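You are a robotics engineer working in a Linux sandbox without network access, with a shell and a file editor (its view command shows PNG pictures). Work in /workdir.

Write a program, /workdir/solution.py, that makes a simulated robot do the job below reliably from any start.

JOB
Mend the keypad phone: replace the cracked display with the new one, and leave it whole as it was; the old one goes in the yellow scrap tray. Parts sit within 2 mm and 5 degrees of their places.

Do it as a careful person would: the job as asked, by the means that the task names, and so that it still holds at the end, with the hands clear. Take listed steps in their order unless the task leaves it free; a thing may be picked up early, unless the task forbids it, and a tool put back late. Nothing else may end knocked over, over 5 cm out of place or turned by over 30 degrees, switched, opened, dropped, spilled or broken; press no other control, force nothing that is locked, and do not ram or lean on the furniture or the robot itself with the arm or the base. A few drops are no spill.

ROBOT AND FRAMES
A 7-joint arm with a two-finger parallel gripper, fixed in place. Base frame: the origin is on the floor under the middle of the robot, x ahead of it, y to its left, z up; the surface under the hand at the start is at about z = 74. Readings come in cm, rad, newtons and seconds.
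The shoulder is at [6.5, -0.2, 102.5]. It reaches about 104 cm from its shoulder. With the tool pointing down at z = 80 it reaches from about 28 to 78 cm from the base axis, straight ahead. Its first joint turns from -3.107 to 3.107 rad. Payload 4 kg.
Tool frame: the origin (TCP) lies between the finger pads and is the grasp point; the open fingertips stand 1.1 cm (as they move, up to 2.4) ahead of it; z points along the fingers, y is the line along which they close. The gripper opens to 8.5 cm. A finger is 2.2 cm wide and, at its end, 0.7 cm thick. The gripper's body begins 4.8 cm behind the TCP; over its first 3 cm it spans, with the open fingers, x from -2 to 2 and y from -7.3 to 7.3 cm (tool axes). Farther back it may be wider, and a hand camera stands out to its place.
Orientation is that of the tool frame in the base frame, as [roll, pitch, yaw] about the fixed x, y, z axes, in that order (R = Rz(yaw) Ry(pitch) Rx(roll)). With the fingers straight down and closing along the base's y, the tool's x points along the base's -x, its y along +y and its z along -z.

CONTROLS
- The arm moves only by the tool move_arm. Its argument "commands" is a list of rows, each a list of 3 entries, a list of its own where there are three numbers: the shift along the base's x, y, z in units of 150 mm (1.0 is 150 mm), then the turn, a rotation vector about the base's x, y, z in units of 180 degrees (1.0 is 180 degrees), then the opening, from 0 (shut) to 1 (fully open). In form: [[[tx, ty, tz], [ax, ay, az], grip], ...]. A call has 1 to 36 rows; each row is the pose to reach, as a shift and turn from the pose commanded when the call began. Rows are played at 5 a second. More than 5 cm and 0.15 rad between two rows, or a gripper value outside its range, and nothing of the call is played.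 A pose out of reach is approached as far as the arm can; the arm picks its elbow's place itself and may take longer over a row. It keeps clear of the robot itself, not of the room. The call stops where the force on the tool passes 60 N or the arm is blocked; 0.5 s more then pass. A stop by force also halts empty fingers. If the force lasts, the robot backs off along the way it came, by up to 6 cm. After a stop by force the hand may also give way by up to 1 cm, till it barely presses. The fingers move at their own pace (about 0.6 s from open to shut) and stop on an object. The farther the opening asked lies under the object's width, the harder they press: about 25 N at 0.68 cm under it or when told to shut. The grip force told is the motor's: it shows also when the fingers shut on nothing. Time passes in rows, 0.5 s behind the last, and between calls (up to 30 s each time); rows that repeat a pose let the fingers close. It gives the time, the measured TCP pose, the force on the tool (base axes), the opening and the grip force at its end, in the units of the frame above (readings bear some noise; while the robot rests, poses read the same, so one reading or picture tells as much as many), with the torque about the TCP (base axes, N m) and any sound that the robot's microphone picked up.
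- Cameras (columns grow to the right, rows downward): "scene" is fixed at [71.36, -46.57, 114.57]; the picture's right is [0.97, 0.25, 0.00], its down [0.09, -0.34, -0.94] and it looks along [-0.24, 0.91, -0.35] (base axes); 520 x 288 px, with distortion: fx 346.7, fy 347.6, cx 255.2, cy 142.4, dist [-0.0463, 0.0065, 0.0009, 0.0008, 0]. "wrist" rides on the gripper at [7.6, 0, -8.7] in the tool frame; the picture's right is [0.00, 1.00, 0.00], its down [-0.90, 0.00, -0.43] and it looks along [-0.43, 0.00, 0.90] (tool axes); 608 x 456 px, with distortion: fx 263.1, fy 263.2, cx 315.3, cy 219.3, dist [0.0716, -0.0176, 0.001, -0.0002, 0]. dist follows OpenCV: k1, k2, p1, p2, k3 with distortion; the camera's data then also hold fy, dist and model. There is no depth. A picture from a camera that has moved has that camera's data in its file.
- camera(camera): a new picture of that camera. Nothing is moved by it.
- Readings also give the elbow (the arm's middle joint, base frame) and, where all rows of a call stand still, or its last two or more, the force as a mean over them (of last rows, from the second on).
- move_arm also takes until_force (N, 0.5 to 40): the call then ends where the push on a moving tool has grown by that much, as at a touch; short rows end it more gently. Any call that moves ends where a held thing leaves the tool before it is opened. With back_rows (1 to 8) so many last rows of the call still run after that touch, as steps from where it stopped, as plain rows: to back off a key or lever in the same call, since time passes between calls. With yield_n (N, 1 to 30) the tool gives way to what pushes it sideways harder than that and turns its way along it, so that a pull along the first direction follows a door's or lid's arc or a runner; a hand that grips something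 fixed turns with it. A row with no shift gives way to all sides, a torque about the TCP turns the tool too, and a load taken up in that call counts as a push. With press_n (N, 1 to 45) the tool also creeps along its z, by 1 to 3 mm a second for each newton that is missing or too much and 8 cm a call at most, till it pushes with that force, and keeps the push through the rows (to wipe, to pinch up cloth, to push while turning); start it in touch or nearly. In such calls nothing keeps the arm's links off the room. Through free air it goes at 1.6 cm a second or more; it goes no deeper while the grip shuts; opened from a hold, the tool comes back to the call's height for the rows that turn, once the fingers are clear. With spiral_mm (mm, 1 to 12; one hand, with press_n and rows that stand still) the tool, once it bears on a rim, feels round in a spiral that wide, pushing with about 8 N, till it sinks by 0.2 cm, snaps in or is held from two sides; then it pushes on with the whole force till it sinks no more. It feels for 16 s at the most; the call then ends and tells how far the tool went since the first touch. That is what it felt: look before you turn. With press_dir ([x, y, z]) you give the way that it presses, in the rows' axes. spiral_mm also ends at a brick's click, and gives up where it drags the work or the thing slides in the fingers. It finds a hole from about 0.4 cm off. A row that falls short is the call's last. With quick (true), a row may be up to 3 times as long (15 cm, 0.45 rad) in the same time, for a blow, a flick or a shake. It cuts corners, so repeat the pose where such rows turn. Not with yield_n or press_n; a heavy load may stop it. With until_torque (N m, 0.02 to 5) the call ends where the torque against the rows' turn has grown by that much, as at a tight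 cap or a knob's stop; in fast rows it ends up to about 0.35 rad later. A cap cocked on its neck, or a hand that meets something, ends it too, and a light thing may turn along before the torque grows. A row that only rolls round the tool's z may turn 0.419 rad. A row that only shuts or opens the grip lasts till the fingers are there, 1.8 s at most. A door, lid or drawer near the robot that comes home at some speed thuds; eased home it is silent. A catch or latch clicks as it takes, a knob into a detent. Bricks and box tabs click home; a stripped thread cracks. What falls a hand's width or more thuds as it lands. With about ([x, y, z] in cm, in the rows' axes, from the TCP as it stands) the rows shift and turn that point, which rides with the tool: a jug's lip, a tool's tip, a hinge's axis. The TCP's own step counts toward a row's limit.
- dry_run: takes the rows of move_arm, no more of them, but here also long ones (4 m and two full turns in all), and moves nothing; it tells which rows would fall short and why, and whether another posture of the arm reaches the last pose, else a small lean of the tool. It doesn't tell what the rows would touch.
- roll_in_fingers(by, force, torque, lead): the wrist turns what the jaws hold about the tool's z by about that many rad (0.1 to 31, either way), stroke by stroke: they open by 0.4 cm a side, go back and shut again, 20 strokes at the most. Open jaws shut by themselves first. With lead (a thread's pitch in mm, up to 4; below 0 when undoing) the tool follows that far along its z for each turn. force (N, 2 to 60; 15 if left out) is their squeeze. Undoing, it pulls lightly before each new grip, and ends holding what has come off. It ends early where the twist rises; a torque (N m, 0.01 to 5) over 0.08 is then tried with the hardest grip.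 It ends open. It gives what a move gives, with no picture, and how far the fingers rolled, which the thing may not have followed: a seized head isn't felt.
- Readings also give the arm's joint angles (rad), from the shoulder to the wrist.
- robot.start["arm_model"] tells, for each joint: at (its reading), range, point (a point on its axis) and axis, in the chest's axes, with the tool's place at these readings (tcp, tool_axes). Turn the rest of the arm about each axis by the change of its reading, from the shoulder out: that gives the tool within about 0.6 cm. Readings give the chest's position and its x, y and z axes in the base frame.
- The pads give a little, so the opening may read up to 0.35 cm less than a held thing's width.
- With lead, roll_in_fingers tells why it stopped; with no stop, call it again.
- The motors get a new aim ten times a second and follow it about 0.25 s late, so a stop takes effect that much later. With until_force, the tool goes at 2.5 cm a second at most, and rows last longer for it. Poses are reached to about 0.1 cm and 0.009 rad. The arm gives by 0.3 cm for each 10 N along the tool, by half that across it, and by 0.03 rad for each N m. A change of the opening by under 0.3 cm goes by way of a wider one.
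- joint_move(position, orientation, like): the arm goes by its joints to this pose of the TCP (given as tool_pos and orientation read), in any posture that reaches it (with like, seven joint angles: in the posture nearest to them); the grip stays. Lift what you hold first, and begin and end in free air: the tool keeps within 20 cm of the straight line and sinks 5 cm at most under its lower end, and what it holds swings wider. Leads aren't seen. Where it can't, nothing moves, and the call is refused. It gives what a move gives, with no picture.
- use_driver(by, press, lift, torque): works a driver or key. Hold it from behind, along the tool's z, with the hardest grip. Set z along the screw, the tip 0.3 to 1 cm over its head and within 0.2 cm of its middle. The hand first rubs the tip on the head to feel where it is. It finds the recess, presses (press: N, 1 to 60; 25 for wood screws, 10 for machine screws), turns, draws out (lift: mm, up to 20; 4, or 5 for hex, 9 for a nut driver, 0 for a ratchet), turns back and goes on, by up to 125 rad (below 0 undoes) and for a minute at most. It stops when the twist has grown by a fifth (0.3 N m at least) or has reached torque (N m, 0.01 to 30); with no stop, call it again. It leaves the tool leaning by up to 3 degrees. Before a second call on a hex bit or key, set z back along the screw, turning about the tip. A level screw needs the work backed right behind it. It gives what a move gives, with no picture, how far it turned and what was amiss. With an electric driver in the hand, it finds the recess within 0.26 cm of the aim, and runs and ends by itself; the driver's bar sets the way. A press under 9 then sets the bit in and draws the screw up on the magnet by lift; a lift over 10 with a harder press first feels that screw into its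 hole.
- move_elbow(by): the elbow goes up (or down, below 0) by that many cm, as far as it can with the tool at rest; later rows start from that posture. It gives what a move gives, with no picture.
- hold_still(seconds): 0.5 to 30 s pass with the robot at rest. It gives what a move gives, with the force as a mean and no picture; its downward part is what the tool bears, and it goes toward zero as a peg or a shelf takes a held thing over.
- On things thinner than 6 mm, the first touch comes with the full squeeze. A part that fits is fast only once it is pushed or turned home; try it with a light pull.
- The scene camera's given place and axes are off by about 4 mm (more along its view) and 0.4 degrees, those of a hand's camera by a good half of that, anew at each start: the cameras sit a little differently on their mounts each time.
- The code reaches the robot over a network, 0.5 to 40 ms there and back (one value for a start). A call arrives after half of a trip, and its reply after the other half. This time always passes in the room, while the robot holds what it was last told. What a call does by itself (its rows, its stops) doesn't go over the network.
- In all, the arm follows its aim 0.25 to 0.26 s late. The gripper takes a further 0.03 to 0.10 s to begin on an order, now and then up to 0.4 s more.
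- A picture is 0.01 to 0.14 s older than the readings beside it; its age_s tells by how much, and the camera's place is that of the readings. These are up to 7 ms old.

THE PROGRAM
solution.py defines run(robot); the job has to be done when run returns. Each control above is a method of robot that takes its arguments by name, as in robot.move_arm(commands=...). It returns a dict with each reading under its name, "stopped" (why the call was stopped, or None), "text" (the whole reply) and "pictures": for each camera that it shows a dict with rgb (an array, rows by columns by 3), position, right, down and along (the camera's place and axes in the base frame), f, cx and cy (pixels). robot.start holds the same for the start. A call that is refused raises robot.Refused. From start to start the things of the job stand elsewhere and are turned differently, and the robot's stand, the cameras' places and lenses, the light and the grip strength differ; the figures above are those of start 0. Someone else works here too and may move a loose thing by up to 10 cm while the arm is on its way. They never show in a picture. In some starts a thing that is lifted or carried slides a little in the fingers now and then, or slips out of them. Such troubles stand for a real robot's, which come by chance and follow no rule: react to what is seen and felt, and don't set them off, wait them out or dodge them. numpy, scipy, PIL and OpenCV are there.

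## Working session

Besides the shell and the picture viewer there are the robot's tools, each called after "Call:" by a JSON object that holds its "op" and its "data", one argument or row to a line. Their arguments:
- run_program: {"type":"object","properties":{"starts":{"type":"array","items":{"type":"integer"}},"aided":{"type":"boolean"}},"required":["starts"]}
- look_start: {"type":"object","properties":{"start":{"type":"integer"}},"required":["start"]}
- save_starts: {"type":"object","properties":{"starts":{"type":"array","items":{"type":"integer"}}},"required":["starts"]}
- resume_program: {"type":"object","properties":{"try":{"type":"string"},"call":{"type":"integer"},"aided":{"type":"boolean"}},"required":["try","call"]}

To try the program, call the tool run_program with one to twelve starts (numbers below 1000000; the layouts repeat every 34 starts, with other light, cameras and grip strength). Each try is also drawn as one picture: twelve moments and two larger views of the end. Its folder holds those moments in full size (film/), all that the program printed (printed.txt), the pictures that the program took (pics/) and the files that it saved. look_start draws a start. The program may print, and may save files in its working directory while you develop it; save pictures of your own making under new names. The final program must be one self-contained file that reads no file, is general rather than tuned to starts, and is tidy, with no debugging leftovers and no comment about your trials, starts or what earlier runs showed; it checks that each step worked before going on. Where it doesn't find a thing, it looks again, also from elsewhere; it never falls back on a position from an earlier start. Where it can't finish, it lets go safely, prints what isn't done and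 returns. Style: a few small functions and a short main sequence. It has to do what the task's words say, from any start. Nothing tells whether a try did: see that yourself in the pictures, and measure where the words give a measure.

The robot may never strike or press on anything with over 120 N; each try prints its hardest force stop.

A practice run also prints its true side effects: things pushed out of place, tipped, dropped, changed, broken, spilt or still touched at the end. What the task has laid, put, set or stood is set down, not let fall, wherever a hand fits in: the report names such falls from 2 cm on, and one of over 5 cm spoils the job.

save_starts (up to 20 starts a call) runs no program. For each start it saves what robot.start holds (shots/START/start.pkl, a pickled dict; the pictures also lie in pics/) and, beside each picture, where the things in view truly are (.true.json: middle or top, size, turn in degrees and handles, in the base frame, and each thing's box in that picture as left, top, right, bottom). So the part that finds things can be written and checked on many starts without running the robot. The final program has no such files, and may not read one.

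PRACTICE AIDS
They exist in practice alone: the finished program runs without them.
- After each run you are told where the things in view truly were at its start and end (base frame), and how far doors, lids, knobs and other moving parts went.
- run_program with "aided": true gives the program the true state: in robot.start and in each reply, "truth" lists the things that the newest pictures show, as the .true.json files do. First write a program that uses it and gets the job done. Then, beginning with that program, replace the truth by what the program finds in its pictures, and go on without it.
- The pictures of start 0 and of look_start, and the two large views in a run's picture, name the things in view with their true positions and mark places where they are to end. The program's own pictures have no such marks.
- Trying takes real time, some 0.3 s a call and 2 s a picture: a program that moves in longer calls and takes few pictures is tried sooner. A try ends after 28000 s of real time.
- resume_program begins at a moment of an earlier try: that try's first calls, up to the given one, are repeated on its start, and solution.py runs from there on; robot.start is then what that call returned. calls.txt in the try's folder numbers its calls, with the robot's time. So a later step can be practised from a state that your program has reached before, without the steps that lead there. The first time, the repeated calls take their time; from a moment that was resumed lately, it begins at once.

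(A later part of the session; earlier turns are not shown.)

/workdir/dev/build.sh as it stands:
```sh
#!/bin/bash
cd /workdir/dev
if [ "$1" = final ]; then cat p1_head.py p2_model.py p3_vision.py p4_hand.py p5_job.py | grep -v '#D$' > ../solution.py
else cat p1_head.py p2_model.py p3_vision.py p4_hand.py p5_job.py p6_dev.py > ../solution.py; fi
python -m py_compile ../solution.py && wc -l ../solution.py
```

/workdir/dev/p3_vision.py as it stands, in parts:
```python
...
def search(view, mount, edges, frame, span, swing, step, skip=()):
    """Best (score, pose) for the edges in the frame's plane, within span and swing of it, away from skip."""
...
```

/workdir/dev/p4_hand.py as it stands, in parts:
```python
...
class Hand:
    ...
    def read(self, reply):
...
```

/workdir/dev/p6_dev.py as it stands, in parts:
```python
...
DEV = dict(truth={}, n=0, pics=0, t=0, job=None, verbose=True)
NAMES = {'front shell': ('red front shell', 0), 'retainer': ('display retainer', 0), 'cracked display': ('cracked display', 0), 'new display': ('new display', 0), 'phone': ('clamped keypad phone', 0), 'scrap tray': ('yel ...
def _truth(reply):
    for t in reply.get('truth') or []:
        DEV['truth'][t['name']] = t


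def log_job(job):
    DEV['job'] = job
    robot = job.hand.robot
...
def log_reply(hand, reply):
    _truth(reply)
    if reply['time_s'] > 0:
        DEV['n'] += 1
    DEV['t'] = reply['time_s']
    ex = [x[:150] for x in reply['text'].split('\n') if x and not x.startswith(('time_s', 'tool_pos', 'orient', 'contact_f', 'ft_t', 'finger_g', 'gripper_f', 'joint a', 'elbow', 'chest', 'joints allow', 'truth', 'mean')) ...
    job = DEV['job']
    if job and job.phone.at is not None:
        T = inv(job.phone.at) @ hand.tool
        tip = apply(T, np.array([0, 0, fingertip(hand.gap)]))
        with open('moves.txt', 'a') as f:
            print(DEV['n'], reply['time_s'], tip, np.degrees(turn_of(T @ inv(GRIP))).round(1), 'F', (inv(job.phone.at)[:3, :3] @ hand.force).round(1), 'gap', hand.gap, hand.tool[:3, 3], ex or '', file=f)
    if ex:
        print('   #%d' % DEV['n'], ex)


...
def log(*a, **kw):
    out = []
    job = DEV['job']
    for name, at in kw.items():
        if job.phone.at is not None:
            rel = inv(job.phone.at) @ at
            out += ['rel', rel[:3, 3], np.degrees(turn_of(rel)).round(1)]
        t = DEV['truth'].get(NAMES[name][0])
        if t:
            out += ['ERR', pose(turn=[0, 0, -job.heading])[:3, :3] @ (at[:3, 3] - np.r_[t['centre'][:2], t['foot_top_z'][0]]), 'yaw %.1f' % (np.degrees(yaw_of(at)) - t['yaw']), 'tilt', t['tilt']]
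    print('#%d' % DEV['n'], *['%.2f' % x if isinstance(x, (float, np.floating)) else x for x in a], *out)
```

View /workdir/runs/012_start18/film.png

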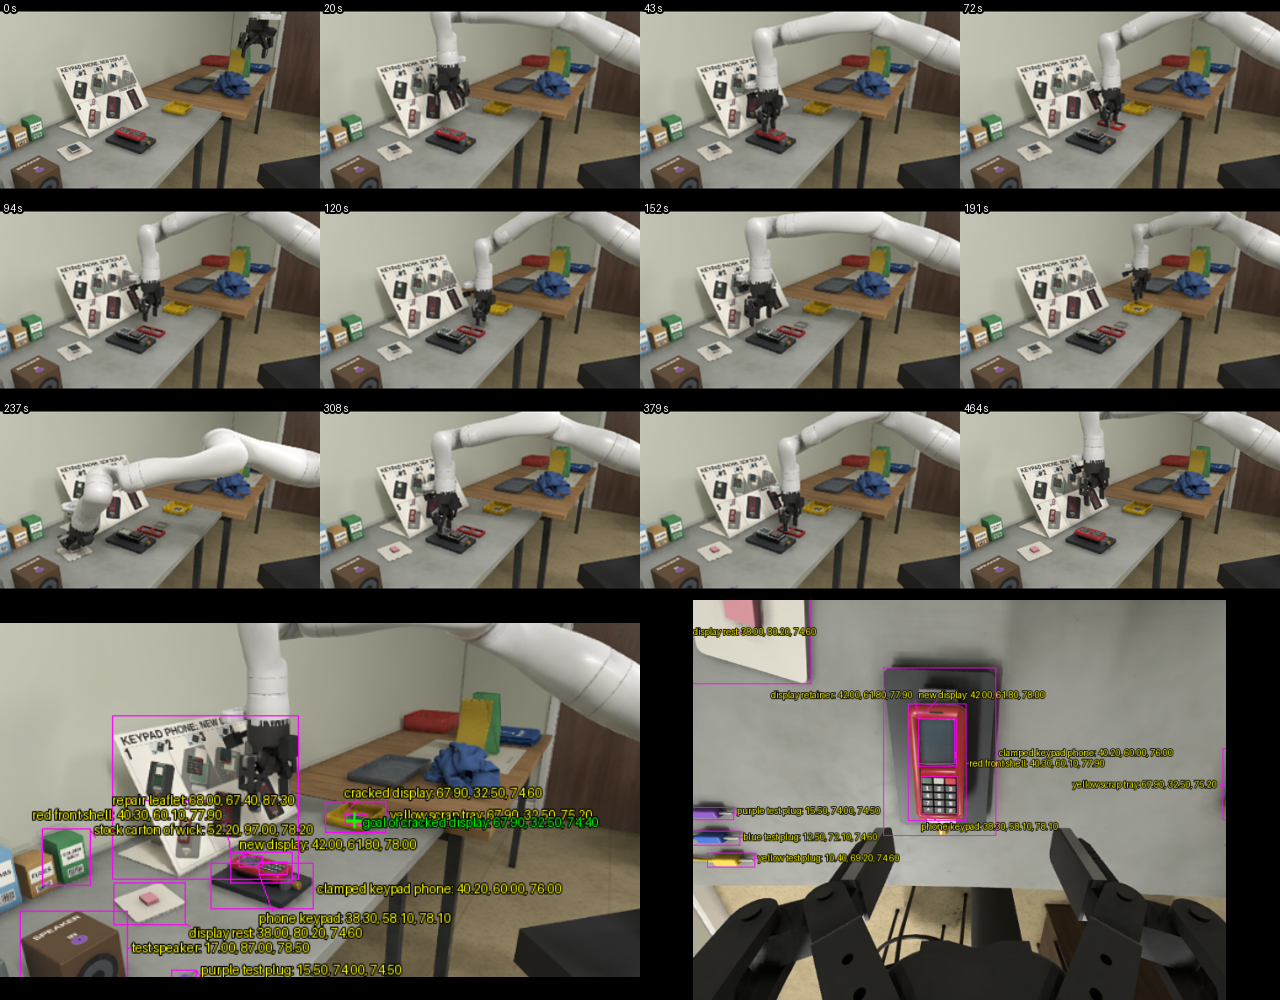

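```bash
cd /workdir; grep "new display" -A1 runs/012_start18/printed.txt | cut -c1-170 | sed -n 6,22p; cd dev; python - <<'E'
s=open('p6_dev.py').read()
s=s.replace("print('   #%d' % DEV['n'], ex)","print('   #%d' % DEV['n'], ex, file=open('log.txt', 'a'))")
s=s.replace("for x in a], *out)","for x in a], *out, file=open('log.txt', 'a'))")
s=s.replace('''    for t in reply.get('truth') or []:
''','''    for t in reply.get('truth') or []:
        old = DEV['truth'].get(t['name'])
        job = DEV['job']
        if old and 'centre' in t and norm(np.subtract(t['centre'], old['centre'])) > 0.25 and not (job and job.part and NAMES[job.part.name][0] == t['name']):
            print('   #%d MOVED' % DEV['n'], t['name'], old['centre'], t['centre'], old['yaw'], t['yaw'], t['tilt'], file=open('log.txt', 'a'))
''')
open('p6_dev.py','w').write(s)
E
./build.sh
```

```text
#185 match new display 16.20 0.00 rel [-15.01  -0.02   1.  ] [0.  0.  0.1] ERR [  0.52 -12.57  -0.32] yaw 13.8 tilt 0
#185 match new display 16.20 1.00 rel [-15.92  12.56   1.23] [ -0.1  -0.1 -13.9] ERR [-0.03  0.02 -0.09] yaw -0.1 tilt 0
#185 match new display 16.20 1.00 rel [-15.92  12.56   1.23] [ -0.1  -0.1 -13.9] ERR [-0.03  0.02 -0.09] yaw -0.1 tilt 0
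#185 match new display 16.20 1.00 rel [-15.92  12.56   1.23] [ -0.1  -0.1 -13.9] ERR [-0.03  0.02 -0.09] yaw -0.1 tilt 0
#185 match new display 16.20 0.53 rel [-16.42  12.22   3.53] [  6.8  -9.8 -15.9] ERR [-0.54 -0.3   2.21] yaw -2.8 tilt 0
#194 match new display 10.20 1.00 rel [-15.9   12.57   1.32] [  1.1   0.  -13.9] ERR [-0.02  0.04 -0.  ] yaw -0.1 tilt 0
#194 OFF new display [-15.9   10.17  -2.5 ] [  0.     0.   -13.87]
#194 pick new display lean 0.68
#200 relook 1.00 rel [-15.9   12.6    1.32] [  0.    0.  -13.8] ERR [-0.01  0.07 -0.  ] yaw 0.0 tilt 0
--
#209 held new display 0.98 [ 0.04 -0.01  0.17] [ 0.7 -0.4  0.3] rel [-0.12  2.31  4.99] [ 0.8 -0.6  0.1] ERR [0.03 0.04 0.07] yaw -0.1 tilt 1
#209 home 0.58 rel [0.03 0.06 0.  ] [0.  0.  0.3] ERR [ 0.03  0.19 -0.02] yaw 0.0 tilt 0
--
#232 match new display 0 0.92 rel [-0.01  2.39  3.8 ] [ 0.2  0.2 -0.1] ERR [-0.01 -0.06 -0.02] yaw -0.4 tilt 0
#232 OFF new display [-0.01 -0.01 -0.02] [ 0.    0.   -0.14]
#232 match phone 0 0.74 rel [-0.  0.  0.] [0. 0. 0.] ERR [-0.01  0.11 -0.02] yaw -0.3 tilt 0
721 ../solution.py
```

Call:
{"op": "run_program", "data": {
  "starts": [0,1,2,3,4,5,6,7],
  "aided": true
}}

```text
start 0: the program ran to its end; ended at 424 s after 377 calls; force stops 0; side effects: none; picture: runs/013_start0/film.png
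truly, at the start (base frame, cm): new display middle [33.3, 52.7, 75.5], turned -62.0 degrees; phone keypad middle [41.9, 40.4, 78.1], turned -45.0 degrees; red front shell middle [43.8, 42.4, 77.9], turned -45.0 degrees; cracked display middle [45.5, 44.1, 78.0], turned -45.0 degrees; scrap top [71.4, 14.8, 74.4], turned -45.0 degrees; yellow test plug middle [13.9, 51.5, 74.6], turned 45.0 degrees; blue test plug middle [16.1, 54.4, 74.6], turned 45.0 degrees; purple test plug middle [19.0, 56.4, 74.5], turned 45.0 degrees; display rest middle [33.3, 52.7, 74.6], turned -62.0 degrees; clamped keypad phone middle [43.8, 42.4, 76.0], turned -45.0 degrees; test speaker middle [20.5, 69.3, 78.5], turned -45.0 degrees
truly, at the end (base frame, cm): new display middle [45.5, 44.1, 78.0], turned -45.0 degrees; phone keypad middle [41.9, 40.4, 78.1], turned -45.0 degrees; display retainer middle [45.5, 44.1, 77.9], turned -45.0 degrees; red front shell middle [43.8, 42.4, 77.9], turned -45.0 degrees; cracked display middle [71.5, 14.8, 74.6], turned -45.0 degrees; scrap top [71.4, 14.8, 74.4], turned -45.0 degrees; clamped keypad phone middle [43.8, 42.4, 76.0], turned -45.0 degrees; display rest middle [33.3, 52.7, 74.6], turned -62.0 degrees; repair leaflet middle [75.4, 48.3, 87.3], turned -45.0 degrees; purple test plug middle [19.0, 56.4, 74.5], turned 45.0 degrees; blue test plug middle [16.1, 54.4, 74.6], turned 45.0 degrees; yellow test plug middle [13.9, 51.5, 74.6], turned 45.0 degrees; yellow scrap tray middle [71.4, 14.8, 75.2], turned -45.0 degrees; test speaker middle [20.5, 69.3, 78.5], turned -45.0 degrees; stock carton of wick middle [55.8, 79.3, 78.2], turned -47.0 degrees

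start 1: the program ran to its end; ended at 434 s after 390 calls; force stops 0; side effects: none; picture: runs/013_start1/film.png
truly, at the start (base frame, cm): new display middle [28.5, 66.9, 75.5], turned -34.0 degrees; phone keypad middle [38.3, 58.1, 78.1], turned -45.0 degrees; red front shell middle [40.3, 60.1, 77.9], turned -45.0 degrees; cracked display middle [42.0, 61.8, 78.0], turned -45.0 degrees; scrap top [67.9, 32.5, 74.4], turned -45.0 degrees; yellow test plug middle [10.4, 69.2, 74.6], turned 45.0 degrees; display rest middle [28.5, 66.9, 74.6], turned -34.0 degrees; blue test plug middle [12.5, 72.1, 74.6], turned 45.0 degrees; clamped keypad phone middle [40.2, 60.0, 76.0], turned -45.0 degrees; purple test plug middle [15.5, 74.0, 74.5], turned 45.0 degrees
truly, at the end (base frame, cm): new display middle [42.0, 61.8, 78.0], turned -45.0 degrees; phone keypad middle [38.3, 58.1, 78.1], turned -45.0 degrees; display retainer middle [42.0, 61.8, 77.9], turned -45.0 degrees; red front shell middle [40.3, 60.1, 77.9], turned -45.0 degrees; cracked display middle [67.9, 32.4, 74.6], turned -45.0 degrees; scrap top [67.8, 32.5, 74.4], turned -45.0 degrees; clamped keypad phone middle [40.2, 60.0, 76.0], turned -45.0 degrees; repair leaflet middle [61.8, 67.5, 87.3], turned -47.0 degrees; display rest middle [28.5, 66.9, 74.6], turned -34.0 degrees; purple test plug middle [15.5, 74.0, 74.5], turned 45.0 degrees; blue test plug middle [12.5, 72.1, 74.6], turned 45.0 degrees; yellow test plug middle [10.4, 69.2, 74.6], turned 45.0 degrees; yellow scrap tray middle [67.8, 32.5, 75.2], turned -45.0 degrees; test speaker middle [17.0, 87.0, 78.5], turned -45.0 degrees

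start 2: the program ran to its end; ended at 521 s after 489 calls; force stops 0; side effects: none; picture: runs/013_start2/film.png
truly, at the start (base frame, cm): new display middle [26.4, 61.3, 75.5], turned -75.0 degrees; phone keypad middle [38.3, 51.1, 78.1], turned -45.0 degrees; display retainer middle [42.0, 54.7, 77.9], turned -45.0 degrees; red front shell middle [40.3, 53.0, 77.9], turned -45.0 degrees; cracked display middle [42.0, 54.7, 78.0], turned -45.0 degrees; scrap top [67.9, 25.5, 74.4], turned -45.0 degrees; yellow scrap tray middle [67.9, 25.5, 75.2], turned -45.0 degrees; clamped keypad phone middle [40.2, 53.0, 76.0], turned -45.0 degrees; repair leaflet middle [68.4, 56.0, 87.3], turned -46.0 degrees
truly, at the end (base frame, cm): new display middle [42.0, 54.7, 78.0], turned -45.0 degrees; phone keypad middle [38.3, 51.1, 78.1], turned -45.0 degrees; red front shell middle [40.3, 53.0, 77.9], turned -45.0 degrees; cracked display middle [67.8, 25.4, 74.6], turned -45.0 degrees; scrap top [67.8, 25.4, 74.4], turned -45.0 degrees; clamped keypad phone middle [40.2, 53.0, 76.0], turned -45.0 degrees; display rest middle [26.4, 61.3, 74.6], turned -75.0 degrees; repair leaflet middle [68.4, 56.0, 87.3], turned -46.0 degrees; purple test plug middle [15.5, 67.0, 74.5], turned 45.0 degrees; blue test plug middle [12.5, 65.0, 74.6], turned 45.0 degrees; yellow test plug middle [10.4, 62.2, 74.6], turned 45.0 degrees; yellow scrap tray middle [67.8, 25.4, 75.2], turned -45.0 degrees; test speaker middle [17.0, 79.9, 78.5], turned -45.0 degrees; stock carton of wick middle [52.2, 89.9, 78.2], turned -47.0 degrees

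start 3: the program ran to its end; ended at 417 s after 371 calls; force stops 0; side effects: none; picture: runs/013_start3/film.png
truly, at the start (base frame, cm): new display middle [35.1, 68.9, 75.5], turned -43.0 degrees; phone keypad middle [41.9, 47.5, 78.1], turned -45.0 degrees; display retainer middle [45.5, 51.2, 77.9], turned -45.0 degrees; red front shell middle [43.8, 49.5, 77.9], turned -45.0 degrees; cracked display middle [45.5, 51.2, 78.0], turned -45.0 degrees; scrap top [71.4, 21.9, 74.4], turned -45.0 degrees; clamped keypad phone middle [43.8, 49.4, 76.0], turned -45.0 degrees; yellow scrap tray middle [71.4, 21.9, 75.2], turned -45.0 degrees
truly, at the end (base frame, cm): new display middle [45.5, 51.2, 78.0], turned -45.0 degrees; phone keypad middle [41.9, 47.5, 78.1], turned -45.0 degrees; red front shell middle [43.8, 49.5, 77.9], turned -45.0 degrees; cracked display middle [71.6, 21.7, 74.6], turned -45.0 degrees; scrap top [71.6, 21.6, 74.4], turned -45.0 degrees; clamped keypad phone middle [43.8, 49.4, 76.0], turned -45.0 degrees; repair leaflet middle [72.7, 53.8, 87.3], turned -44.0 degrees; display rest middle [35.1, 68.9, 74.6], turned -43.0 degrees; purple test plug middle [19.0, 63.4, 74.5], turned 45.0 degrees; blue test plug middle [16.0, 61.5, 74.6], turned 45.0 degrees; yellow test plug middle [13.9, 58.6, 74.6], turned 45.0 degrees; yellow scrap tray middle [71.6, 21.6, 75.2], turned -45.0 degrees; test speaker middle [20.5, 76.4, 78.5], turned -45.0 degrees; stock carton of wick middle [55.8, 86.3, 78.2], turned -47.0 degrees

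start 4: the program ran to its end; ended at 459 s after 401 calls; force stops 0; side effects: none; picture: runs/013_start4/film.png
truly, at the start (base frame, cm): new display middle [32.3, 73.3, 75.5], turned -62.0 degrees; phone keypad middle [41.9, 54.6, 78.1], turned -45.0 degrees; red front shell middle [43.8, 56.6, 77.9], turned -45.0 degrees; cracked display middle [45.5, 58.3, 78.0], turned -45.0 degrees; scrap top [71.4, 29.0, 74.4], turned -45.0 degrees; clamped keypad phone middle [43.8, 56.5, 76.0], turned -45.0 degrees
truly, at the end (base frame, cm): new display middle [45.5, 58.3, 78.0], turned -45.0 degrees; phone keypad middle [41.9, 54.6, 78.1], turned -45.0 degrees; display retainer middle [45.5, 58.3, 77.9], turned -45.0 degrees; red front shell middle [43.8, 56.6, 77.9], turned -45.0 degrees; cracked display middle [71.3, 29.1, 74.6], turned -45.0 degrees; scrap top [71.4, 29.0, 74.4], turned -45.0 degrees; clamped keypad phone middle [43.8, 56.5, 76.0], turned -45.0 degrees; display rest middle [32.3, 73.3, 74.6], turned -62.0 degrees; repair leaflet middle [73.2, 56.0, 87.3], turned -45.0 degrees; purple test plug middle [19.0, 70.5, 74.5], turned 45.0 degrees; blue test plug middle [16.0, 68.5, 74.6], turned 45.0 degrees; yellow test plug middle [13.9, 65.7, 74.6], turned 45.0 degrees; yellow scrap tray middle [71.4, 29.0, 75.2], turned -45.0 degrees; test speaker middle [20.5, 83.4, 78.5], turned -45.0 degrees; stock carton of wick middle [55.8, 93.4, 78.2], turned -47.0 degrees

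start 5: the program ran to its end; ended at 390 s after 354 calls; force stops 0; side effects: none; picture: runs/013_start5/film.png
truly, at the start (base frame, cm): new display middle [18.5, 47.0, 75.5], turned -78.0 degrees; phone keypad middle [34.8, 40.5, 78.1], turned -45.0 degrees; red front shell middle [36.8, 42.4, 77.9], turned -45.0 degrees; cracked display middle [38.5, 44.1, 78.0], turned -45.0 degrees; scrap top [64.3, 14.9, 74.4], turned -45.0 degrees; clamped keypad phone middle [36.7, 42.4, 76.0], turned -45.0 degrees; display rest middle [18.5, 47.0, 74.6], turned -78.0 degrees; repair leaflet middle [65.8, 48.3, 87.3], turned -38.0 degrees
truly, at the end (base frame, cm): new display middle [38.4, 44.1, 78.0], turned -45.0 degrees; phone keypad middle [34.8, 40.5, 78.1], turned -45.0 degrees; red front shell middle [36.8, 42.4, 77.9], turned -45.0 degrees; cracked display middle [64.0, 15.2, 74.6], turned -45.0 degrees; scrap top [64.3, 14.9, 74.4], turned -45.0 degrees; clamped keypad phone middle [36.7, 42.4, 76.0], turned -45.0 degrees; display rest middle [18.5, 47.0, 74.6], turned -78.0 degrees; repair leaflet middle [65.8, 48.3, 87.3], turned -38.0 degrees; purple test plug middle [11.9, 56.4, 74.5], turned 45.0 degrees; blue test plug middle [9.0, 54.4, 74.6], turned 45.0 degrees; yellow test plug middle [6.8, 51.5, 74.6], turned 45.0 degrees; yellow scrap tray middle [64.3, 14.9, 75.2], turned -45.0 degrees; test speaker middle [13.4, 69.3, 78.5], turned -45.0 degrees

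start 6: the program ran to its end; ended at 431 s after 382 calls; force stops 0; side effects: none; picture: runs/013_start6/film.png
truly, at the start (base frame, cm): new display middle [24.9, 59.3, 75.5], turned -32.0 degrees; phone keypad middle [34.8, 40.4, 78.1], turned -45.0 degrees; red front shell middle [36.8, 42.4, 77.9], turned -45.0 degrees; cracked display middle [38.5, 44.1, 78.0], turned -45.0 degrees; scrap top [64.3, 14.8, 74.4], turned -45.0 degrees; clamped keypad phone middle [36.7, 42.4, 76.0], turned -45.0 degrees; purple test plug middle [12.0, 56.4, 74.5], turned 45.0 degrees; yellow test plug middle [6.9, 51.5, 74.6], turned 45.0 degrees; blue test plug middle [9.0, 54.4, 74.6], turned 45.0 degrees; display rest middle [24.9, 59.3, 74.6], turned -32.0 degrees; test speaker middle [13.4, 69.3, 78.5], turned -45.0 degrees
truly, at the end (base frame, cm): new display middle [38.5, 44.1, 78.0], turned -45.0 degrees; phone keypad middle [34.8, 40.4, 78.1], turned -45.0 degrees; red front shell middle [36.8, 42.4, 77.9], turned -45.0 degrees; cracked display middle [64.3, 14.9, 74.6], turned -45.0 degrees; scrap top [64.3, 14.9, 74.4], turned -45.0 degrees; clamped keypad phone middle [36.7, 42.4, 76.0], turned -45.0 degrees; repair leaflet middle [62.0, 45.9, 87.3], turned -43.0 degrees; display rest middle [24.9, 59.3, 74.6], turned -32.0 degrees; purple test plug middle [12.0, 56.4, 74.5], turned 45.0 degrees; blue test plug middle [9.0, 54.4, 74.6], turned 45.0 degrees; yellow test plug middle [6.9, 51.5, 74.6], turned 45.0 degrees; yellow scrap tray middle [64.3, 14.9, 75.2], turned -45.0 degrees; test speaker middle [13.4, 69.3, 78.5], turned -45.0 degrees

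start 7: the program ran to its end; ended at 530 s after 482 calls; force stops 0; side effects: none; picture: runs/013_start7/film.png
truly, at the start (base frame, cm): new display middle [22.9, 51.9, 75.5], turned -33.0 degrees; phone keypad middle [34.8, 40.5, 78.1], turned -45.0 degrees; display retainer middle [38.5, 44.1, 77.9], turned -45.0 degrees; red front shell middle [36.8, 42.4, 77.9], turned -45.0 degrees; cracked display middle [38.5, 44.1, 78.0], turned -45.0 degrees; scrap top [64.3, 14.9, 74.4], turned -45.0 degrees; yellow scrap tray middle [64.3, 14.9, 75.2], turned -45.0 degrees; clamped keypad phone middle [36.7, 42.4, 76.0], turned -45.0 degrees; repair leaflet middle [67.0, 41.6, 87.3], turned -44.0 degrees
truly, at the end (base frame, cm): new display middle [38.5, 44.2, 78.0], turned -45.0 degrees; phone keypad middle [34.8, 40.5, 78.1], turned -45.0 degrees; display retainer middle [38.5, 44.1, 77.9], turned -45.0 degrees; red front shell middle [36.8, 42.4, 77.9], turned -45.0 degrees; cracked display middle [64.3, 14.8, 74.6], turned -45.0 degrees; scrap top [64.4, 14.9, 74.4], turned -45.0 degrees; clamped keypad phone middle [36.7, 42.4, 76.0], turned -45.0 degrees; display rest middle [22.9, 51.9, 74.6], turned -33.0 degrees; repair leaflet middle [67.0, 41.6, 87.3], turned -44.0 degrees; purple test plug middle [11.9, 56.4, 74.5], turned 45.0 degrees; blue test plug middle [9.0, 54.4, 74.6], turned 45.0 degrees; yellow test plug middle [6.8, 51.5, 74.6], turned 45.0 degrees; yellow scrap tray middle [64.4, 14.9, 75.2], turned -45.0 degrees; test speaker middle [13.4, 69.3, 78.5], turned -45.0 degrees; stock carton of wick middle [48.7, 79.3, 78.2], turned -47.0 degrees
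```

```bash
cd /workdir; cat > dev/ev.py <<'E'
import sys,re,glob
import numpy as np
def nums(s): return [np.array(x.split(),float) for x in re.findall(r'\[([-\d. e]+)\]',s)]
for d in sorted(sum((glob.glob('/workdir/runs/%s*'%a) for a in sys.argv[1:]),[])):
    print('==',d.split('/')[-1], open(d+'/printed.txt').read()[-300:].strip())
    try: L=open(d+'/log.txt').read().split('\n')
    except: continue
    snaps=''; mins={}
    for l in L:
        w=l.split()
        if not w: continue
        show=False
        if 'heard: ' in l and re.fullmatch(r"\s+#\d+ \['heard: (pop|snap)'\]",l): snaps+=l.split(': ')[1][0]; continue
        if w[1] in('MISHAP','REGRIP') or w[1].startswith('[') : show=True
        if w[1]=='MOVED': show=not re.search('display|retainer|shell',l) or 'rest' in l
        if w[1]=='held':
            n=nums(l); show=np.abs(n[0]).max()>0.2 or np.abs(n[1]).max()>2.5 or float(re.search(r' (\d\.\d\d) ',l).group(1))<.75
        if w[1] in('held','relook','home','calibration'): mins[w[1]]=min(mins.get(w[1],9),float(re.search(r' (\d\.\d\d) ',l).group(1)))
        if w[1]=='rise': mins['rise']=w[2]
        if w[1]=='phone': mins['score']=w[3]
        if w[1]=='lowered': n=nums(l); show=abs(float(w[2]))>0.2 or np.abs(n[0][:2]).max()>3.5
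        if w[1]=='pressed': show=abs(float(w[2]))>0.07
        if w[1]=='OFF': n=nums(l); show=0.08<np.abs(n[0]).max()<3 and np.abs(n[0][:2]).max()<3
        if show: print(' ',l[:200])
    print('  ',snaps,mins)
E
python dev/ev.py 013
```

```text
== 013_start0 
   ppss {'score': '0.51', 'calibration': 0.9, 'rise': '0.01', 'relook': 0.76, 'held': 0.8, 'home': 0.54}
== 013_start1 
   ppss {'score': '0.54', 'calibration': 0.88, 'rise': '-0.04', 'relook': 0.81, 'held': 0.9, 'home': 0.56}
== 013_start2 
     #132 ['stopped in row 11: the held thing left the tool; the commanded pose is now the measured one']
  #132 MISHAP the hand was stopped in row 11: the held thing left the tool; the commanded pose is now the measured one
  #167 MISHAP the fingers missed the cracked display
  #210 MISHAP the fingers missed the cracked display
   ppss {'score': '0.49', 'calibration': 0.87, 'rise': '-0.01', 'relook': 0.51, 'held': 0.87, 'home': 0.56}
== 013_start3 
     #147 MOVED yellow scrap tray [71.4, 21.9, 75.2] [71.6, 21.6, 75.2] -45.0 -45.0 0
   ppss {'score': '0.46', 'calibration': 0.89, 'rise': '-0.03', 'relook': 0.87, 'held': 0.77, 'home': 0.49}
== 013_start4 
   ppss {'score': '0.52', 'calibration': 0.89, 'rise': '-0.02', 'relook': 0.91, 'held': 0.8, 'home': 0.54}
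== 013_start5 
     #145 ['stopped in row 3: the held thing left the tool; the commanded pose is now the measured one']
  #145 MISHAP nothing took the hand's push
   ppss {'score': '0.45', 'calibration': 0.88, 'rise': '-0.03', 'relook': 0.85, 'held': 0.87, 'home': 0.55}
== 013_start6 
   ppss {'score': '0.46', 'calibration': 0.86, 'rise': '-0.01', 'relook': 0.83, 'held': 0.89, 'home': 0.47}
== 013_start7 
  #145 lowered 0.26 [-1.46 -0.49  4.44] pop [-0.03  0.02 -0.26]
  #261 OFF retainer [0.03 0.22 0.08] [0.   0.   0.25]
  #303 OFF retainer [0.02 0.23 0.11] [0.   0.   0.19]
  #328 lowered 0.25 [-0.59 -0.32  8.5 ] pop [ 0.07  0.04 -0.25]
  #341 OFF retainer [-0.01  0.23  0.11] [0.   0.   0.15]
  #377 OFF retainer [-0.01 -0.05 -0.11] [0.   0.   0.01]
   ppspspspss {'score': '0.52', 'calibration': 0.88, 'rise': '-0.03', 'relook': 0.68, 'held': 0.89, 'home': 0.64}
```

```bash
cd /workdir; sed -n '/^#12[0-9] pick cr/,/^#2[5-9][0-9] lowered/p' runs/013_start2/log.txt | cut -c1-170 | head -40; echo; awk '$1>=126 && $1<=135' runs/013_start2/moves.txt | cut -c1-130;  awk '$1>=158 && $1<=170' runs/013_start2/moves.txt | cut -c1-130; echo; grep -n "^ *#1[3-6][0-9] " runs/013_start5/log.txt | cut -c1-170; awk '$1>=138 && $1<=147' runs/013_start5/moves.txt | cut -c1-130
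```

```text
#122 pick cracked display lean 0.00
#127 relook 0.99 rel [0.   2.43 3.82] [ 0.  0. -0.] ERR [-0.01  0.04  0.01] yaw -0.1 tilt 0
#130 gripped 3.58 [0.12 0.28 0.09] [-0.01  0.07  0.05]
   #132 ['stopped in row 11: the held thing left the tool; the commanded pose is now the measured one']
#132 MISHAP the hand was stopped in row 11: the held thing left the tool; the commanded pose is now the measured one
#140 match scrap tray 10.20 0.93 rel [39.    0.11  0.  ] [0.  0.  0.2] ERR [ 0.02 -0.03 -0.01] yaw 0.1 tilt 0
#146 match cracked display 10.20 0.15 rel [27.01  0.4   4.61] [ -5.6 -17.5   3.6] ERR [ 0.76 -0.14  4.59] yaw 3.4 tilt 0
#146 match cracked display 10.20 0.75 rel [19.02 -1.99  0.34] [-5.5  0.3  1.6] ERR [-7.24 -2.52  0.33] yaw 0.5 tilt 0
#146 match cracked display 10.20 0.75 rel [19.02 -1.99  0.35] [-5.5  0.3  1.6] ERR [-7.24 -2.52  0.33] yaw 0.5 tilt 0
#146 match cracked display 10.20 0.74 rel [26.42  1.5   1.76] [-8.9  3.1 -0.3] ERR [0.16 0.97 1.75] yaw -1.7 tilt 0
#146 match cracked display 10.20 0.48 rel [20.45  0.86  4.84] [   4.2    0.1 -179.5] ERR [-5.8   0.33  4.82] yaw 179.3 tilt 0
#155 match cracked display 10.20 0.68 rel [19.01 -2.03  0.34] [-8.3  0.3  0.4] ERR [-7.25 -2.56  0.32] yaw -0.8 tilt 0
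#155 match cracked display 10.20 0.68 rel [19.01 -2.03  0.34] [-8.3  0.3  0.4] ERR [-7.25 -2.56  0.32] yaw -0.8 tilt 0
#155 match cracked display 10.20 0.49 rel [18.76 -1.54  1.35] [ 0.8  7.  -1.6] ERR [-7.5  -2.07  1.34] yaw -2.7 tilt 0
#155 match cracked display 10.20 0.44 rel [11.83  1.02  2.64] [   3.8   -3.1 -178.3] ERR [-14.42   0.51   2.63] yaw 180.5 tilt 0
#155 match cracked display 10.20 0.41 rel [18.01  0.05  3.59] [  -0.8    1.4 -180. ] ERR [-8.24 -0.47  3.57] yaw 178.9 tilt 0
#155 pick cracked display lean 0.00
#162 relook 0.51 rel [19.02 -2.08  0.34] [-8.3  0.3  0.3] ERR [-7.24 -2.6   0.33] yaw -0.9 tilt 0
#167 MISHAP the fingers missed the cracked display
#176 match scrap tray 10.20 0.90 rel [38.99  0.12  0.  ] [0.  0.  0.2] ERR [ 0.01 -0.02 -0.01] yaw 0.1 tilt 0
   #177 MOVED display retainer [52.4, 38.2, 74.3] [54.1, 40.3, 74.3] -45.0 -48.0 0
   #178 MOVED display retainer [54.1, 40.3, 74.3] [57.4, 44.8, 74.3] -48.0 -50.0 0
#185 match cracked display 10.20 0.00 rel [19.01 -2.03  0.34] [-8.3  0.3  0.4] ERR [-7.25 -2.56  0.32] yaw -0.8 tilt 0
#185 match cracked display 10.20 0.60 rel [17.94  6.11  0.42] [ 0.5 -0.  -4.7] ERR [-8.3   5.59  0.41] yaw -5.8 tilt 0
#185 match cracked display 10.20 0.48 rel [17.88  6.41  1.  ] [ 15.7  -6.  175.4] ERR [-8.36  5.89  0.99] yaw 175.4 tilt 0
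#185 match cracked display 10.20 0.46 rel [11.97  1.35  2.76] [  2.2   1.7 179.2] ERR [-14.29   0.84   2.75] yaw 178.1 tilt 0
#185 match cracked display 10.20 0.32 rel [17.22  5.9   3.6 ] [  3.3  -2.4 175.5] ERR [-9.02  5.38  3.58] yaw 174.5 tilt 0
#192 match cracked display 16.20 0.00 rel [19.01 -2.03  0.34] [-8.3  0.3  0.4] ERR [-7.25 -2.56  0.32] yaw -0.8 tilt 0
#192 match cracked display 16.20 0.60 rel [17.91  6.11  0.29] [ 0.5  0.2 -4.7] ERR [-8.33  5.59  0.27] yaw -5.8 tilt 0
#192 match cracked display 16.20 0.60 rel [17.93  6.34  0.29] [-0.4  0.2 -4.6] ERR [-8.31  5.82  0.27] yaw -5.7 tilt 0
#192 match cracked display 16.20 0.74 rel [24.97  1.69  2.56] [ 3.3 -1.4  2. ] ERR [-1.28  1.15  2.54] yaw 0.9 tilt 0
#192 match cracked display 16.20 0.52 rel [24.2   2.43  4.24] [3.3 3.1 1.5] ERR [-2.05  1.89  4.23] yaw 0.5 tilt 0
#198 match cracked display 10.20 0.41 rel [25.07  1.56  2.13] [12.1  6.3 -2.1] ERR [-1.18  1.03  2.11] yaw -2.6 tilt 0
#198 match cracked display 10.20 1.00 rel [26.28  0.57  0.  ] [0.3 0.  0.7] ERR [ 0.03  0.03 -0.01] yaw -0.4 tilt 0
#198 match cracked display 10.20 0.57 rel [18.16  6.59  1.16] [-11.4   3.7 175.5] ERR [-8.08  6.06  1.15] yaw 174.9 tilt 0
#198 match cracked display 10.20 0.51 rel [25.37  2.19  2.81] [0.8 2.4 0.5] ERR [-0.88  1.66  2.79] yaw -0.6 tilt 0
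#198 match cracked display 10.20 0.39 rel [19.1   7.38  3.77] [  4.2  -0.2 175.4] ERR [-7.14  6.85  3.76] yaw 174.3 tilt 0
#198 pick cracked display lean 0.00
#204 relook 1.00 rel [26.28  0.59  0.  ] [0.  0.  0.6] ERR [ 0.03  0.05 -0.01] yaw -0.5 tilt 0
   #209 MOVED cracked display [59.2, 34.8, 74.2] [59.0, 35.1, 74.2] -44.0 -44.0 0

126 144.0 [0.01 2.43 4.49] [0.3 0.  0.2] F [-0.1 -0.3  0.1] gap 4.64 [42.02 54.72 80.64] 
128 145.6 [0.02 2.33 3.83] [-0.2 -0.2 -0.3] F [-0.8 -0.6 -0.2] gap 4.64 [41.96 54.66 79.98] 
129 146.9 [-0.01  2.48  3.89] [-0.3  0.1  0.2] F [ 0.3 -0.3  0.4] gap 4.64 [42.05 54.78 80.04] 
130 148.8 [-0.02  2.48  3.77] [-0.3  0.1  0.2] F [-0.1  0.3  0.1] gap 3.58 [42.05 54.79 80.06] 
131 150.7 [-0.    2.42  4.92] [-0.3  0.1  0.2] F [-0.   0.2 -0.1] gap 3.58 [42.02 54.74 81.21] 
132 153.4 [26.9   0.76  4.78] [-0.3 -0.  -0.1] F [ 1.  -0.   0.3] gap 0.03 [59.82 34.51 81.15] ['stopped in row 11: the held thing
133 154.9 [26.45  0.86  4.79] [-0.3  0.2  0.2] F [-0.1  0.4 -0.1] gap 1.01 [59.58 34.89 81.18] 
134 156.0 [26.47  0.86  6.8 ] [-0.2  0.2  0.2] F [ 0.2  0.  -0.5] gap 1.01 [59.59 34.87 83.19] 
135 157.3 [35.92  0.23  7.79] [-0.2  0.3  0.3] F [-1.1  0.5  0.2] gap 8.48 [65.81 27.73 82.88] 
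158 175.8 [19.03 -1.94  1.99] [-8.2  0.5  0.3] F [0.2 1.  0.2] gap 4.59 [52.58 38.37 78.12] 
159 177.4 [18.99 -1.99  1.18] [-8.6  0.3  0.7] F [-0.4  0.5 -0.2] gap 4.59 [52.52 38.38 77.31] 
160 178.7 [18.99 -1.99  1.19] [-8.6  0.3  0.2] F [-0.3  0.  -0.2] gap 4.59 [52.52 38.38 77.32] 
161 179.6 [18.99 -1.99  1.19] [-8.6  0.3  0.2] F [-0.   0.2  0.2] gap 4.59 [52.52 38.38 77.32] 
163 181.1 [19.03 -2.    0.53] [-8.   0.   0.2] F [-0.8  0.3  0.2] gap 4.59 [52.52 38.34 76.66] 
164 182.4 [19.04 -2.    0.51] [-8.2  0.4  0.8] F [0.  0.1 0.2] gap 4.59 [52.54 38.33 76.64] 
165 183.8 [18.92 -2.03  0.52] [-8.2  0.5  0.3] F [-0.1 -0.   0.1] gap 4.59 [52.44 38.39 76.65] 
166 185.1 [19.01 -2.01  0.51] [-8.2  0.5  0.3] F [0.3 0.3 0.2] gap 4.59 [52.52 38.34 76.64] 
167 187.0 [19.01 -2.01  0.45] [-8.2  0.5  0.3] F [-0.3 -0.3  0. ] gap 4.13 [52.52 38.35 76.65] 
168 188.5 [19.01 -1.99  0.61] [-8.2  0.5  0.3] F [-0.4 -0.2 -0.2] gap 5.14 [52.52 38.35 76.65] 
169 189.6 [19.03 -2.02  2.67] [-8.2  0.5  0.3] F [ 0.7  0.6 -0.7] gap 5.14 [52.51 38.31 78.71] 
170 190.7 [18.92 -1.96  5.87] [-8.2  0.5  0.3] F [-0.3 -0.4 -0.2] gap 5.14 [52.47 38.43 81.91] 

23:#134 relook 0.99 rel [0.01 2.4  3.82] [ 0.  0. -0.] ERR [-0.03 -0.01 -0.01] yaw -0.0 tilt 0
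24:#138 gripped 3.62 [ 0.4  -0.45 -0.12] [-0.03 -0.02  0.08]
25:#143 held cracked display 1.00 [-0.03  0.06  0.07] [ 0.3 -0.2 -0. ] rel [39.02  0.2   3.52] [ 0.3 -0.2  0.5] ERR [-0.05  0.03 -0.02] yaw 0.5 tilt 0
26:#143 home 0.79 rel [38.99 -0.    0.  ] [0.  0.  0.2] ERR [ 0.06 -0.03 -0.03] yaw 0.2 tilt 0
27:   #145 ['stopped in row 3: the held thing left the tool; the commanded pose is now the measured one']
28:#145 MISHAP nothing took the hand's push
29:#154 match scrap tray 10.20 0.95 rel [39.01  0.04  0.  ] [0.  0.  0.1] ERR [ 0.08  0.02 -0.03] yaw 0.1 tilt 0
30:#154 match cracked display 0 0.71 rel [39.02  0.03  0.38] [ 0.1 -0.9  0.5] ERR [ 0.51  0.   -0.05] yaw 0.5 tilt 0
31:#160 match phone 10.20 0.81 rel [0.   0.01 0.  ] [ 0.  0. -0.] ERR [ 0.03  0.07 -0.03] yaw -0.0 tilt 0
32:#166 match new display 10.20 0.00 rel [-15.    -0.02   1.  ] [0. 0. 0.] ERR [ 1.15  9.68 -0.33] yaw 33.0 tilt 0
33:#166 match new display 10.20 0.50 rel [-16.68  -9.09   1.33] [ -3.5  -0.1 150.6] ERR [-0.54  0.61 -0.  ] yaw 183.5 tilt 0
34:#166 match new display 10.20 0.94 rel [-16.16  -9.75   1.25] [  0.2  -0.2 -33. ] ERR [-0.01 -0.05 -0.08] yaw -0.0 tilt 0
35:#166 match new display 10.20 0.33 rel [-16.55  -7.67   2.72] [ 0.6  2.5 55.7] ERR [-0.4   2.03  1.39] yaw 88.7 tilt 0
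36:#166 match new display 10.20 0.46 rel [-16.51  -6.57   3.66] [ -1.7  -2.8 -32.1] ERR [-0.37  3.13  2.32] yaw 0.8 tilt 0
138 159.8 [-0.04  2.39  3.8 ] [ 0.   0.3 -0.1] F [ 0.6 -0.  -0.1] gap 3.62 [38.43 44.13 80.07] 
139 161.7 [-0.07  2.42  4.88] [ 0.1  0.3 -0.1] F [ 0.6 -0.3 -0.6] gap 3.62 [38.43 44.17 81.15] 
140 165.0 [38.95 -0.1   4.91] [ 0.1  0.4 -0.1] F [-0.7 -0.5 -0.1] gap 3.62 [64.23 14.78 81.18] 
141 166.1 [39.    0.14  3.42] [-0.   0.3  0.5] F [ 0.3 -0.4  0.4] gap 3.62 [64.44 14.92 79.69] 
142 167.0 [39.02  0.13  3.43] [-0.   0.3  0.5] F [ 0.2  0.2 -0.2] gap 3.62 [64.44 14.9  79.7 ] 
144 169.0 [39.03 -0.06  0.88] [-0.5  0.4 -0.2] F [ 0.2  0.2 -0.3] gap 3.62 [64.33 14.77 77.15] 
145 170.6 [39.1  -0.02  0.76] [-0.5  0.4 -0.2] F [ 0.1 -0.6  1.7] gap 0.02 [64.41 14.75 77.11] ['stopped in row 3: the held thing 
146 172.1 [39.12 -0.02  0.77] [-0.4  0.3 -0.2] F [ 0.4 -0.3  1. ] gap 0.97 [64.42 14.74 77.14] 
147 173.2 [39.08  0.02  2.77] [-0.4  0.4 -0.2] F [ 0.6 -0.9  0.2] gap 0.97 [64.42 14.79 79.14] 
```

```bash
cd /workdir; grep "^ *#\(2[1-9]\|3[0-7]\)[0-9] " runs/013_start7/log.txt | grep -v "match phone\|home" | cut -c1-170; awk '$1>=236 && $1<=254' runs/013_start7/moves.txt | cut -c1-130; awk '$1>=138 && $1<=152' runs/013_start3/moves.txt | cut -c1-130
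```

```text
#210 match new display 0 1.00 rel [-0.04  2.42  3.84] [-0.3 -0.4  0.2] ERR [0.07 0.01 0.  ] yaw -0.0 tilt 0
#210 OFF new display [-0.04  0.02  0.02] [0.   0.   0.18]
#219 match retainer 10.20 1.00 rel [19.02 -1.93 -0.04] [ 0.2 -0.4  0.3] ERR [ 0.03 -0.03 -0.07] yaw 0.1 tilt 0
#219 OFF retainer [19.02 -4.33 -3.63] [0.  0.  0.3]
#219 pick retainer lean 0.00
#228 relook 0.96 rel [19.02 -1.91  0.  ] [0.  0.  0.2] ERR [ 0.03 -0.01 -0.03] yaw 0.0 tilt 0
#232 gripped 4.17 [-0.04  0.2  -0.14] [-0.03  0.01 -0.04]
#237 held retainer 0.89 [-0.03 -0.09 -0.1 ] [-1.4  0.5 -0.5] rel [0.   2.27 4.85] [-1.4  0.5 -0.2] ERR [-0.03 -0.15 -0.19] yaw -0.4 tilt 0
   #245 ['heard: snap']
#248 lowered -0.06 [ 0.92 -0.68  8.12] snap [0.11 0.01 0.07]
   #253 ['heard: pop']
#261 match retainer 0 0.95 rel [0.03 2.62 3.67] [-0.5 -0.5  0.2] ERR [ 0.   -0.08 -0.06] yaw 0.1 tilt 0
#261 OFF retainer [0.03 0.22 0.08] [0.   0.   0.25]
#261 pick retainer lean 0.00
#269 relook 0.68 rel [-0.01  2.55  3.59] [0.  0.  0.1] ERR [-0.04 -0.14 -0.14] yaw -0.1 tilt 0
#272 gripped 4.17 [-0.55 -0.23  0.35] [-0.   -0.05  0.07]
#276 held retainer 0.94 [-0.   -0.08  0.02] [-0.7  0.3 -0.4] rel [-0.    2.21  4.84] [-0.7  0.3 -0.1] ERR [ 0.04 -0.13 -0.09] yaw -0.3 tilt 0
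   #285 ['heard: snap']
#289 lowered -0.05 [-0.02 -1.77  9.57] snap [0.1  0.02 0.05]
   #295 ['heard: pop']
#303 match retainer 0 0.92 rel [0.02 2.63 3.7 ] [-0.2 -0.8  0.2] ERR [ 0.05 -0.01 -0.03] yaw 0.0 tilt 0
#303 OFF retainer [0.02 0.23 0.11] [0.   0.   0.19]
#303 pick retainer lean 0.00
#309 relook 0.73 rel [0.   2.52 3.59] [ 0.   0.  -0.1] ERR [ 0.03 -0.12 -0.14] yaw -0.2 tilt 0
#312 gripped 4.17 [-0.15  0.03  0.42] [ 0.01 -0.04  0.  ]
#317 held retainer 0.91 [ 0.01 -0.08  0.02] [-1.   0.  -0.4] rel [0.06 2.24 4.92] [-1.   0.  -0.2] ERR [ 0.02 -0.19 -0.11] yaw -0.4 tilt 0
#328 lowered 0.25 [-0.59 -0.32  8.5 ] pop [ 0.07  0.04 -0.25]
#341 match retainer 0 0.91 rel [-0.01  2.63  3.7 ] [-0.2 -0.3  0.2] ERR [ 0.03 -0.03 -0.03] yaw -0.1 tilt 0
#341 OFF retainer [-0.01  0.23  0.11] [0.   0.   0.15]
#341 pick retainer lean 0.00
#348 relook 0.85 rel [-0.03  2.53  3.59] [ 0.   0.  -0.2] ERR [ 0.01 -0.13 -0.14] yaw -0.4 tilt 0
#351 gripped 4.15 [ 0.09 -0.39 -0.15] [0.01 0.01 0.01]
#355 held retainer 0.90 [0.02 0.01 0.08] [-0.3 -0.5  0. ] rel [-0.01  2.4   4.97] [-0.3 -0.5  0.2] ERR [-0.04 -0.05 -0.06] yaw -0.0 tilt 0
   #364 ['heard: snap']
   #365 ['heard: pop']
#365 lowered 0.02 [-0.69  0.72  7.15] pop [-0.02 -0.01 -0.02]
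   #368 ['heard: snap']
#377 match retainer 0 0.93 rel [-0.01  2.35  3.48] [-1.5 -0.6  0. ] ERR [-0.06 -0.08 -0.15] yaw -0.1 tilt 0
#377 OFF retainer [-0.01 -0.05 -0.11] [0.   0.   0.01]
236 266.8 [-0.    2.37  5.03] [-0.2  0.1  0. ] F [ 0.2  0.2 -0.1] gap 4.17 [38.45 44.09 81.23] 
238 268.1 [0.   2.52 4.42] [ 1.5 -0.4  0. ] F [-0.1 -0.1 -0.5] gap 4.17 [38.5  44.16 80.62] 
239 269.3 [0.01 2.52 4.21] [ 1.5 -0.4  0. ] F [-0.1  0.4  0.3] gap 4.17 [38.51 44.16 80.41] 
240 270.4 [0.02 2.54 4.13] [ 1.5 -0.4  0. ] F [0.1 0.2 0.7] gap 4.17 [38.53 44.16 80.33] 
241 271.5 [0.02 2.55 4.11] [ 1.4 -0.4  0. ] F [-0.  -0.1  1.5] gap 4.17 [38.54 44.17 80.31] 
242 272.6 [0.01 2.55 4.09] [ 1.3 -0.4  0. ] F [-0.3 -0.2  4.6] gap 4.17 [38.54 44.18 80.29] 
243 273.8 [0.   2.57 4.08] [ 1.3 -0.3  0. ] F [ 0.3 -0.6  6.1] gap 4.17 [38.55 44.2  80.28] 
244 274.9 [0.01 2.61 3.79] [ 1.6 -0.4  0. ] F [-0.3  2.7  1.4] gap 4.17 [38.57 44.22 79.99] 
245 276.0 [0.01 2.61 3.73] [ 1.3 -0.3  0. ] F [-0.5  1.4  2.5] gap 4.17 [38.58 44.22 79.93] ['heard: snap']
246 277.1 [0.01 2.61 3.73] [ 1.3 -0.4 -0.1] F [0.  0.2 4.8] gap 4.17 [38.58 44.22 79.93] 
247 278.2 [0.   2.61 3.72] [ 1.3 -0.5 -0.2] F [1.  0.5 6.5] gap 4.17 [38.57 44.23 79.92] 
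248 279.3 [0.01 2.61 3.71] [ 1.4 -0.6 -0.2] F [1.1 0.2 8.1] gap 4.17 [38.57 44.23 79.91] 
249 280.7 [0.02 2.62 3.7 ] [ 1.4 -0.6 -0.2] F [1.  0.7 6.2] gap 4.17 [38.58 44.23 79.9 ] 
250 282.0 [0.01 2.62 3.7 ] [ 1.3 -0.6 -0.2] F [-0.3  1.4  3.7] gap 4.17 [38.58 44.24 79.9 ] 
251 283.3 [0.02 2.62 3.69] [ 1.2 -0.7 -0.2] F [-0.6  1.6  1.2] gap 4.17 [38.59 44.24 79.89] 
252 284.6 [0.01 2.62 3.69] [ 1.1 -0.6 -0.1] F [-0.6  1.2  0.9] gap 4.17 [38.58 44.24 79.89] 
253 286.1 [0.01 2.62 3.88] [ 1.5 -0.3 -0.1] F [-0.2  0.2  0.6] gap 5.23 [38.59 44.23 79.9 ] ['heard: pop']
254 287.2 [-0.05  2.52  5.81] [ 1.6 -0.3 -0.1] F [-0.6  0.3  1.2] gap 5.23 [38.47 44.19 81.83] 
138 163.9 [39.03  0.05  0.8 ] [-0.1  0.7  0.4] F [ 0.3  0.2 -0. ] gap 3.62 [71.45 21.88 77.07] 
139 165.1 [39.    0.04  0.66] [-0.1  0.7  0.4] F [-0.3 -0.3 -0.2] gap 3.62 [71.42 21.89 76.93] 
140 166.2 [39.01  0.05  0.68] [-0.1  0.7  0.4] F [-0.2 -0.3  0. ] gap 3.62 [71.43 21.89 76.95] 
141 167.3 [39.02  0.05  0.57] [-0.1  0.7  0.4] F [-0.7 -0.4  0.1] gap 3.62 [71.44 21.89 76.84] 
142 168.4 [38.94  0.1   0.47] [-0.1  0.7  0.4] F [-0.3 -0.4 -0.3] gap 3.62 [71.42 21.98 76.74] 
143 169.6 [38.99  0.06  0.44] [-0.1  0.6  0.4] F [-0.7  0.2  1.4] gap 3.62 [71.42 21.92 76.71] 
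144 170.7 [39.    0.08  0.43] [-0.1  0.5  0.4] F [-1.2 -1.3  3.6] gap 3.62 [71.44 21.92 76.7 ] 
145 172.0 [39.    0.08  0.43] [-0.1  0.5  0.4] F [-1.2 -1.2  3.8] gap 3.62 [71.44 21.92 76.7 ] 
146 173.4 [39.    0.08  0.44] [-0.1  0.6  0.4] F [-1.1 -0.6  2.7] gap 3.62 [71.44 21.92 76.71] 
147 174.7 [38.97  0.03  0.43] [-0.   0.5  0.4] F [0.5 0.9 2.2] gap 3.62 [71.38 21.91 76.7 ] 
148 176.2 [39.01  0.01  0.49] [-0.1  0.5  0.4] F [-0.5 -0.3  0.7] gap 4.68 [71.4  21.87 76.61] 
149 177.4 [39.04  0.04  2.57] [-0.   0.5  0.4] F [-0.9 -0.7  0.4] gap 4.68 [71.44 21.87 78.69] 
150 178.5 [38.95  0.03  5.67] [-0.1  0.6  0.4] F [-0.9  0.5 -0.6] gap 4.68 [71.37 21.92 81.79] 
151 179.4 [36.32 -0.08  8.18] [ 0.1 -0.3 -0.1] F [ 0.4 -0.4  0.5] gap 8.53 [69.41 23.73 83.24] 
152 180.4 [36.31 -0.09  8.15] [-0.  -0.2 -0.1] F [-0.3 -0.3  0.1] gap 8.53 [69.4  23.73 83.21] 
```

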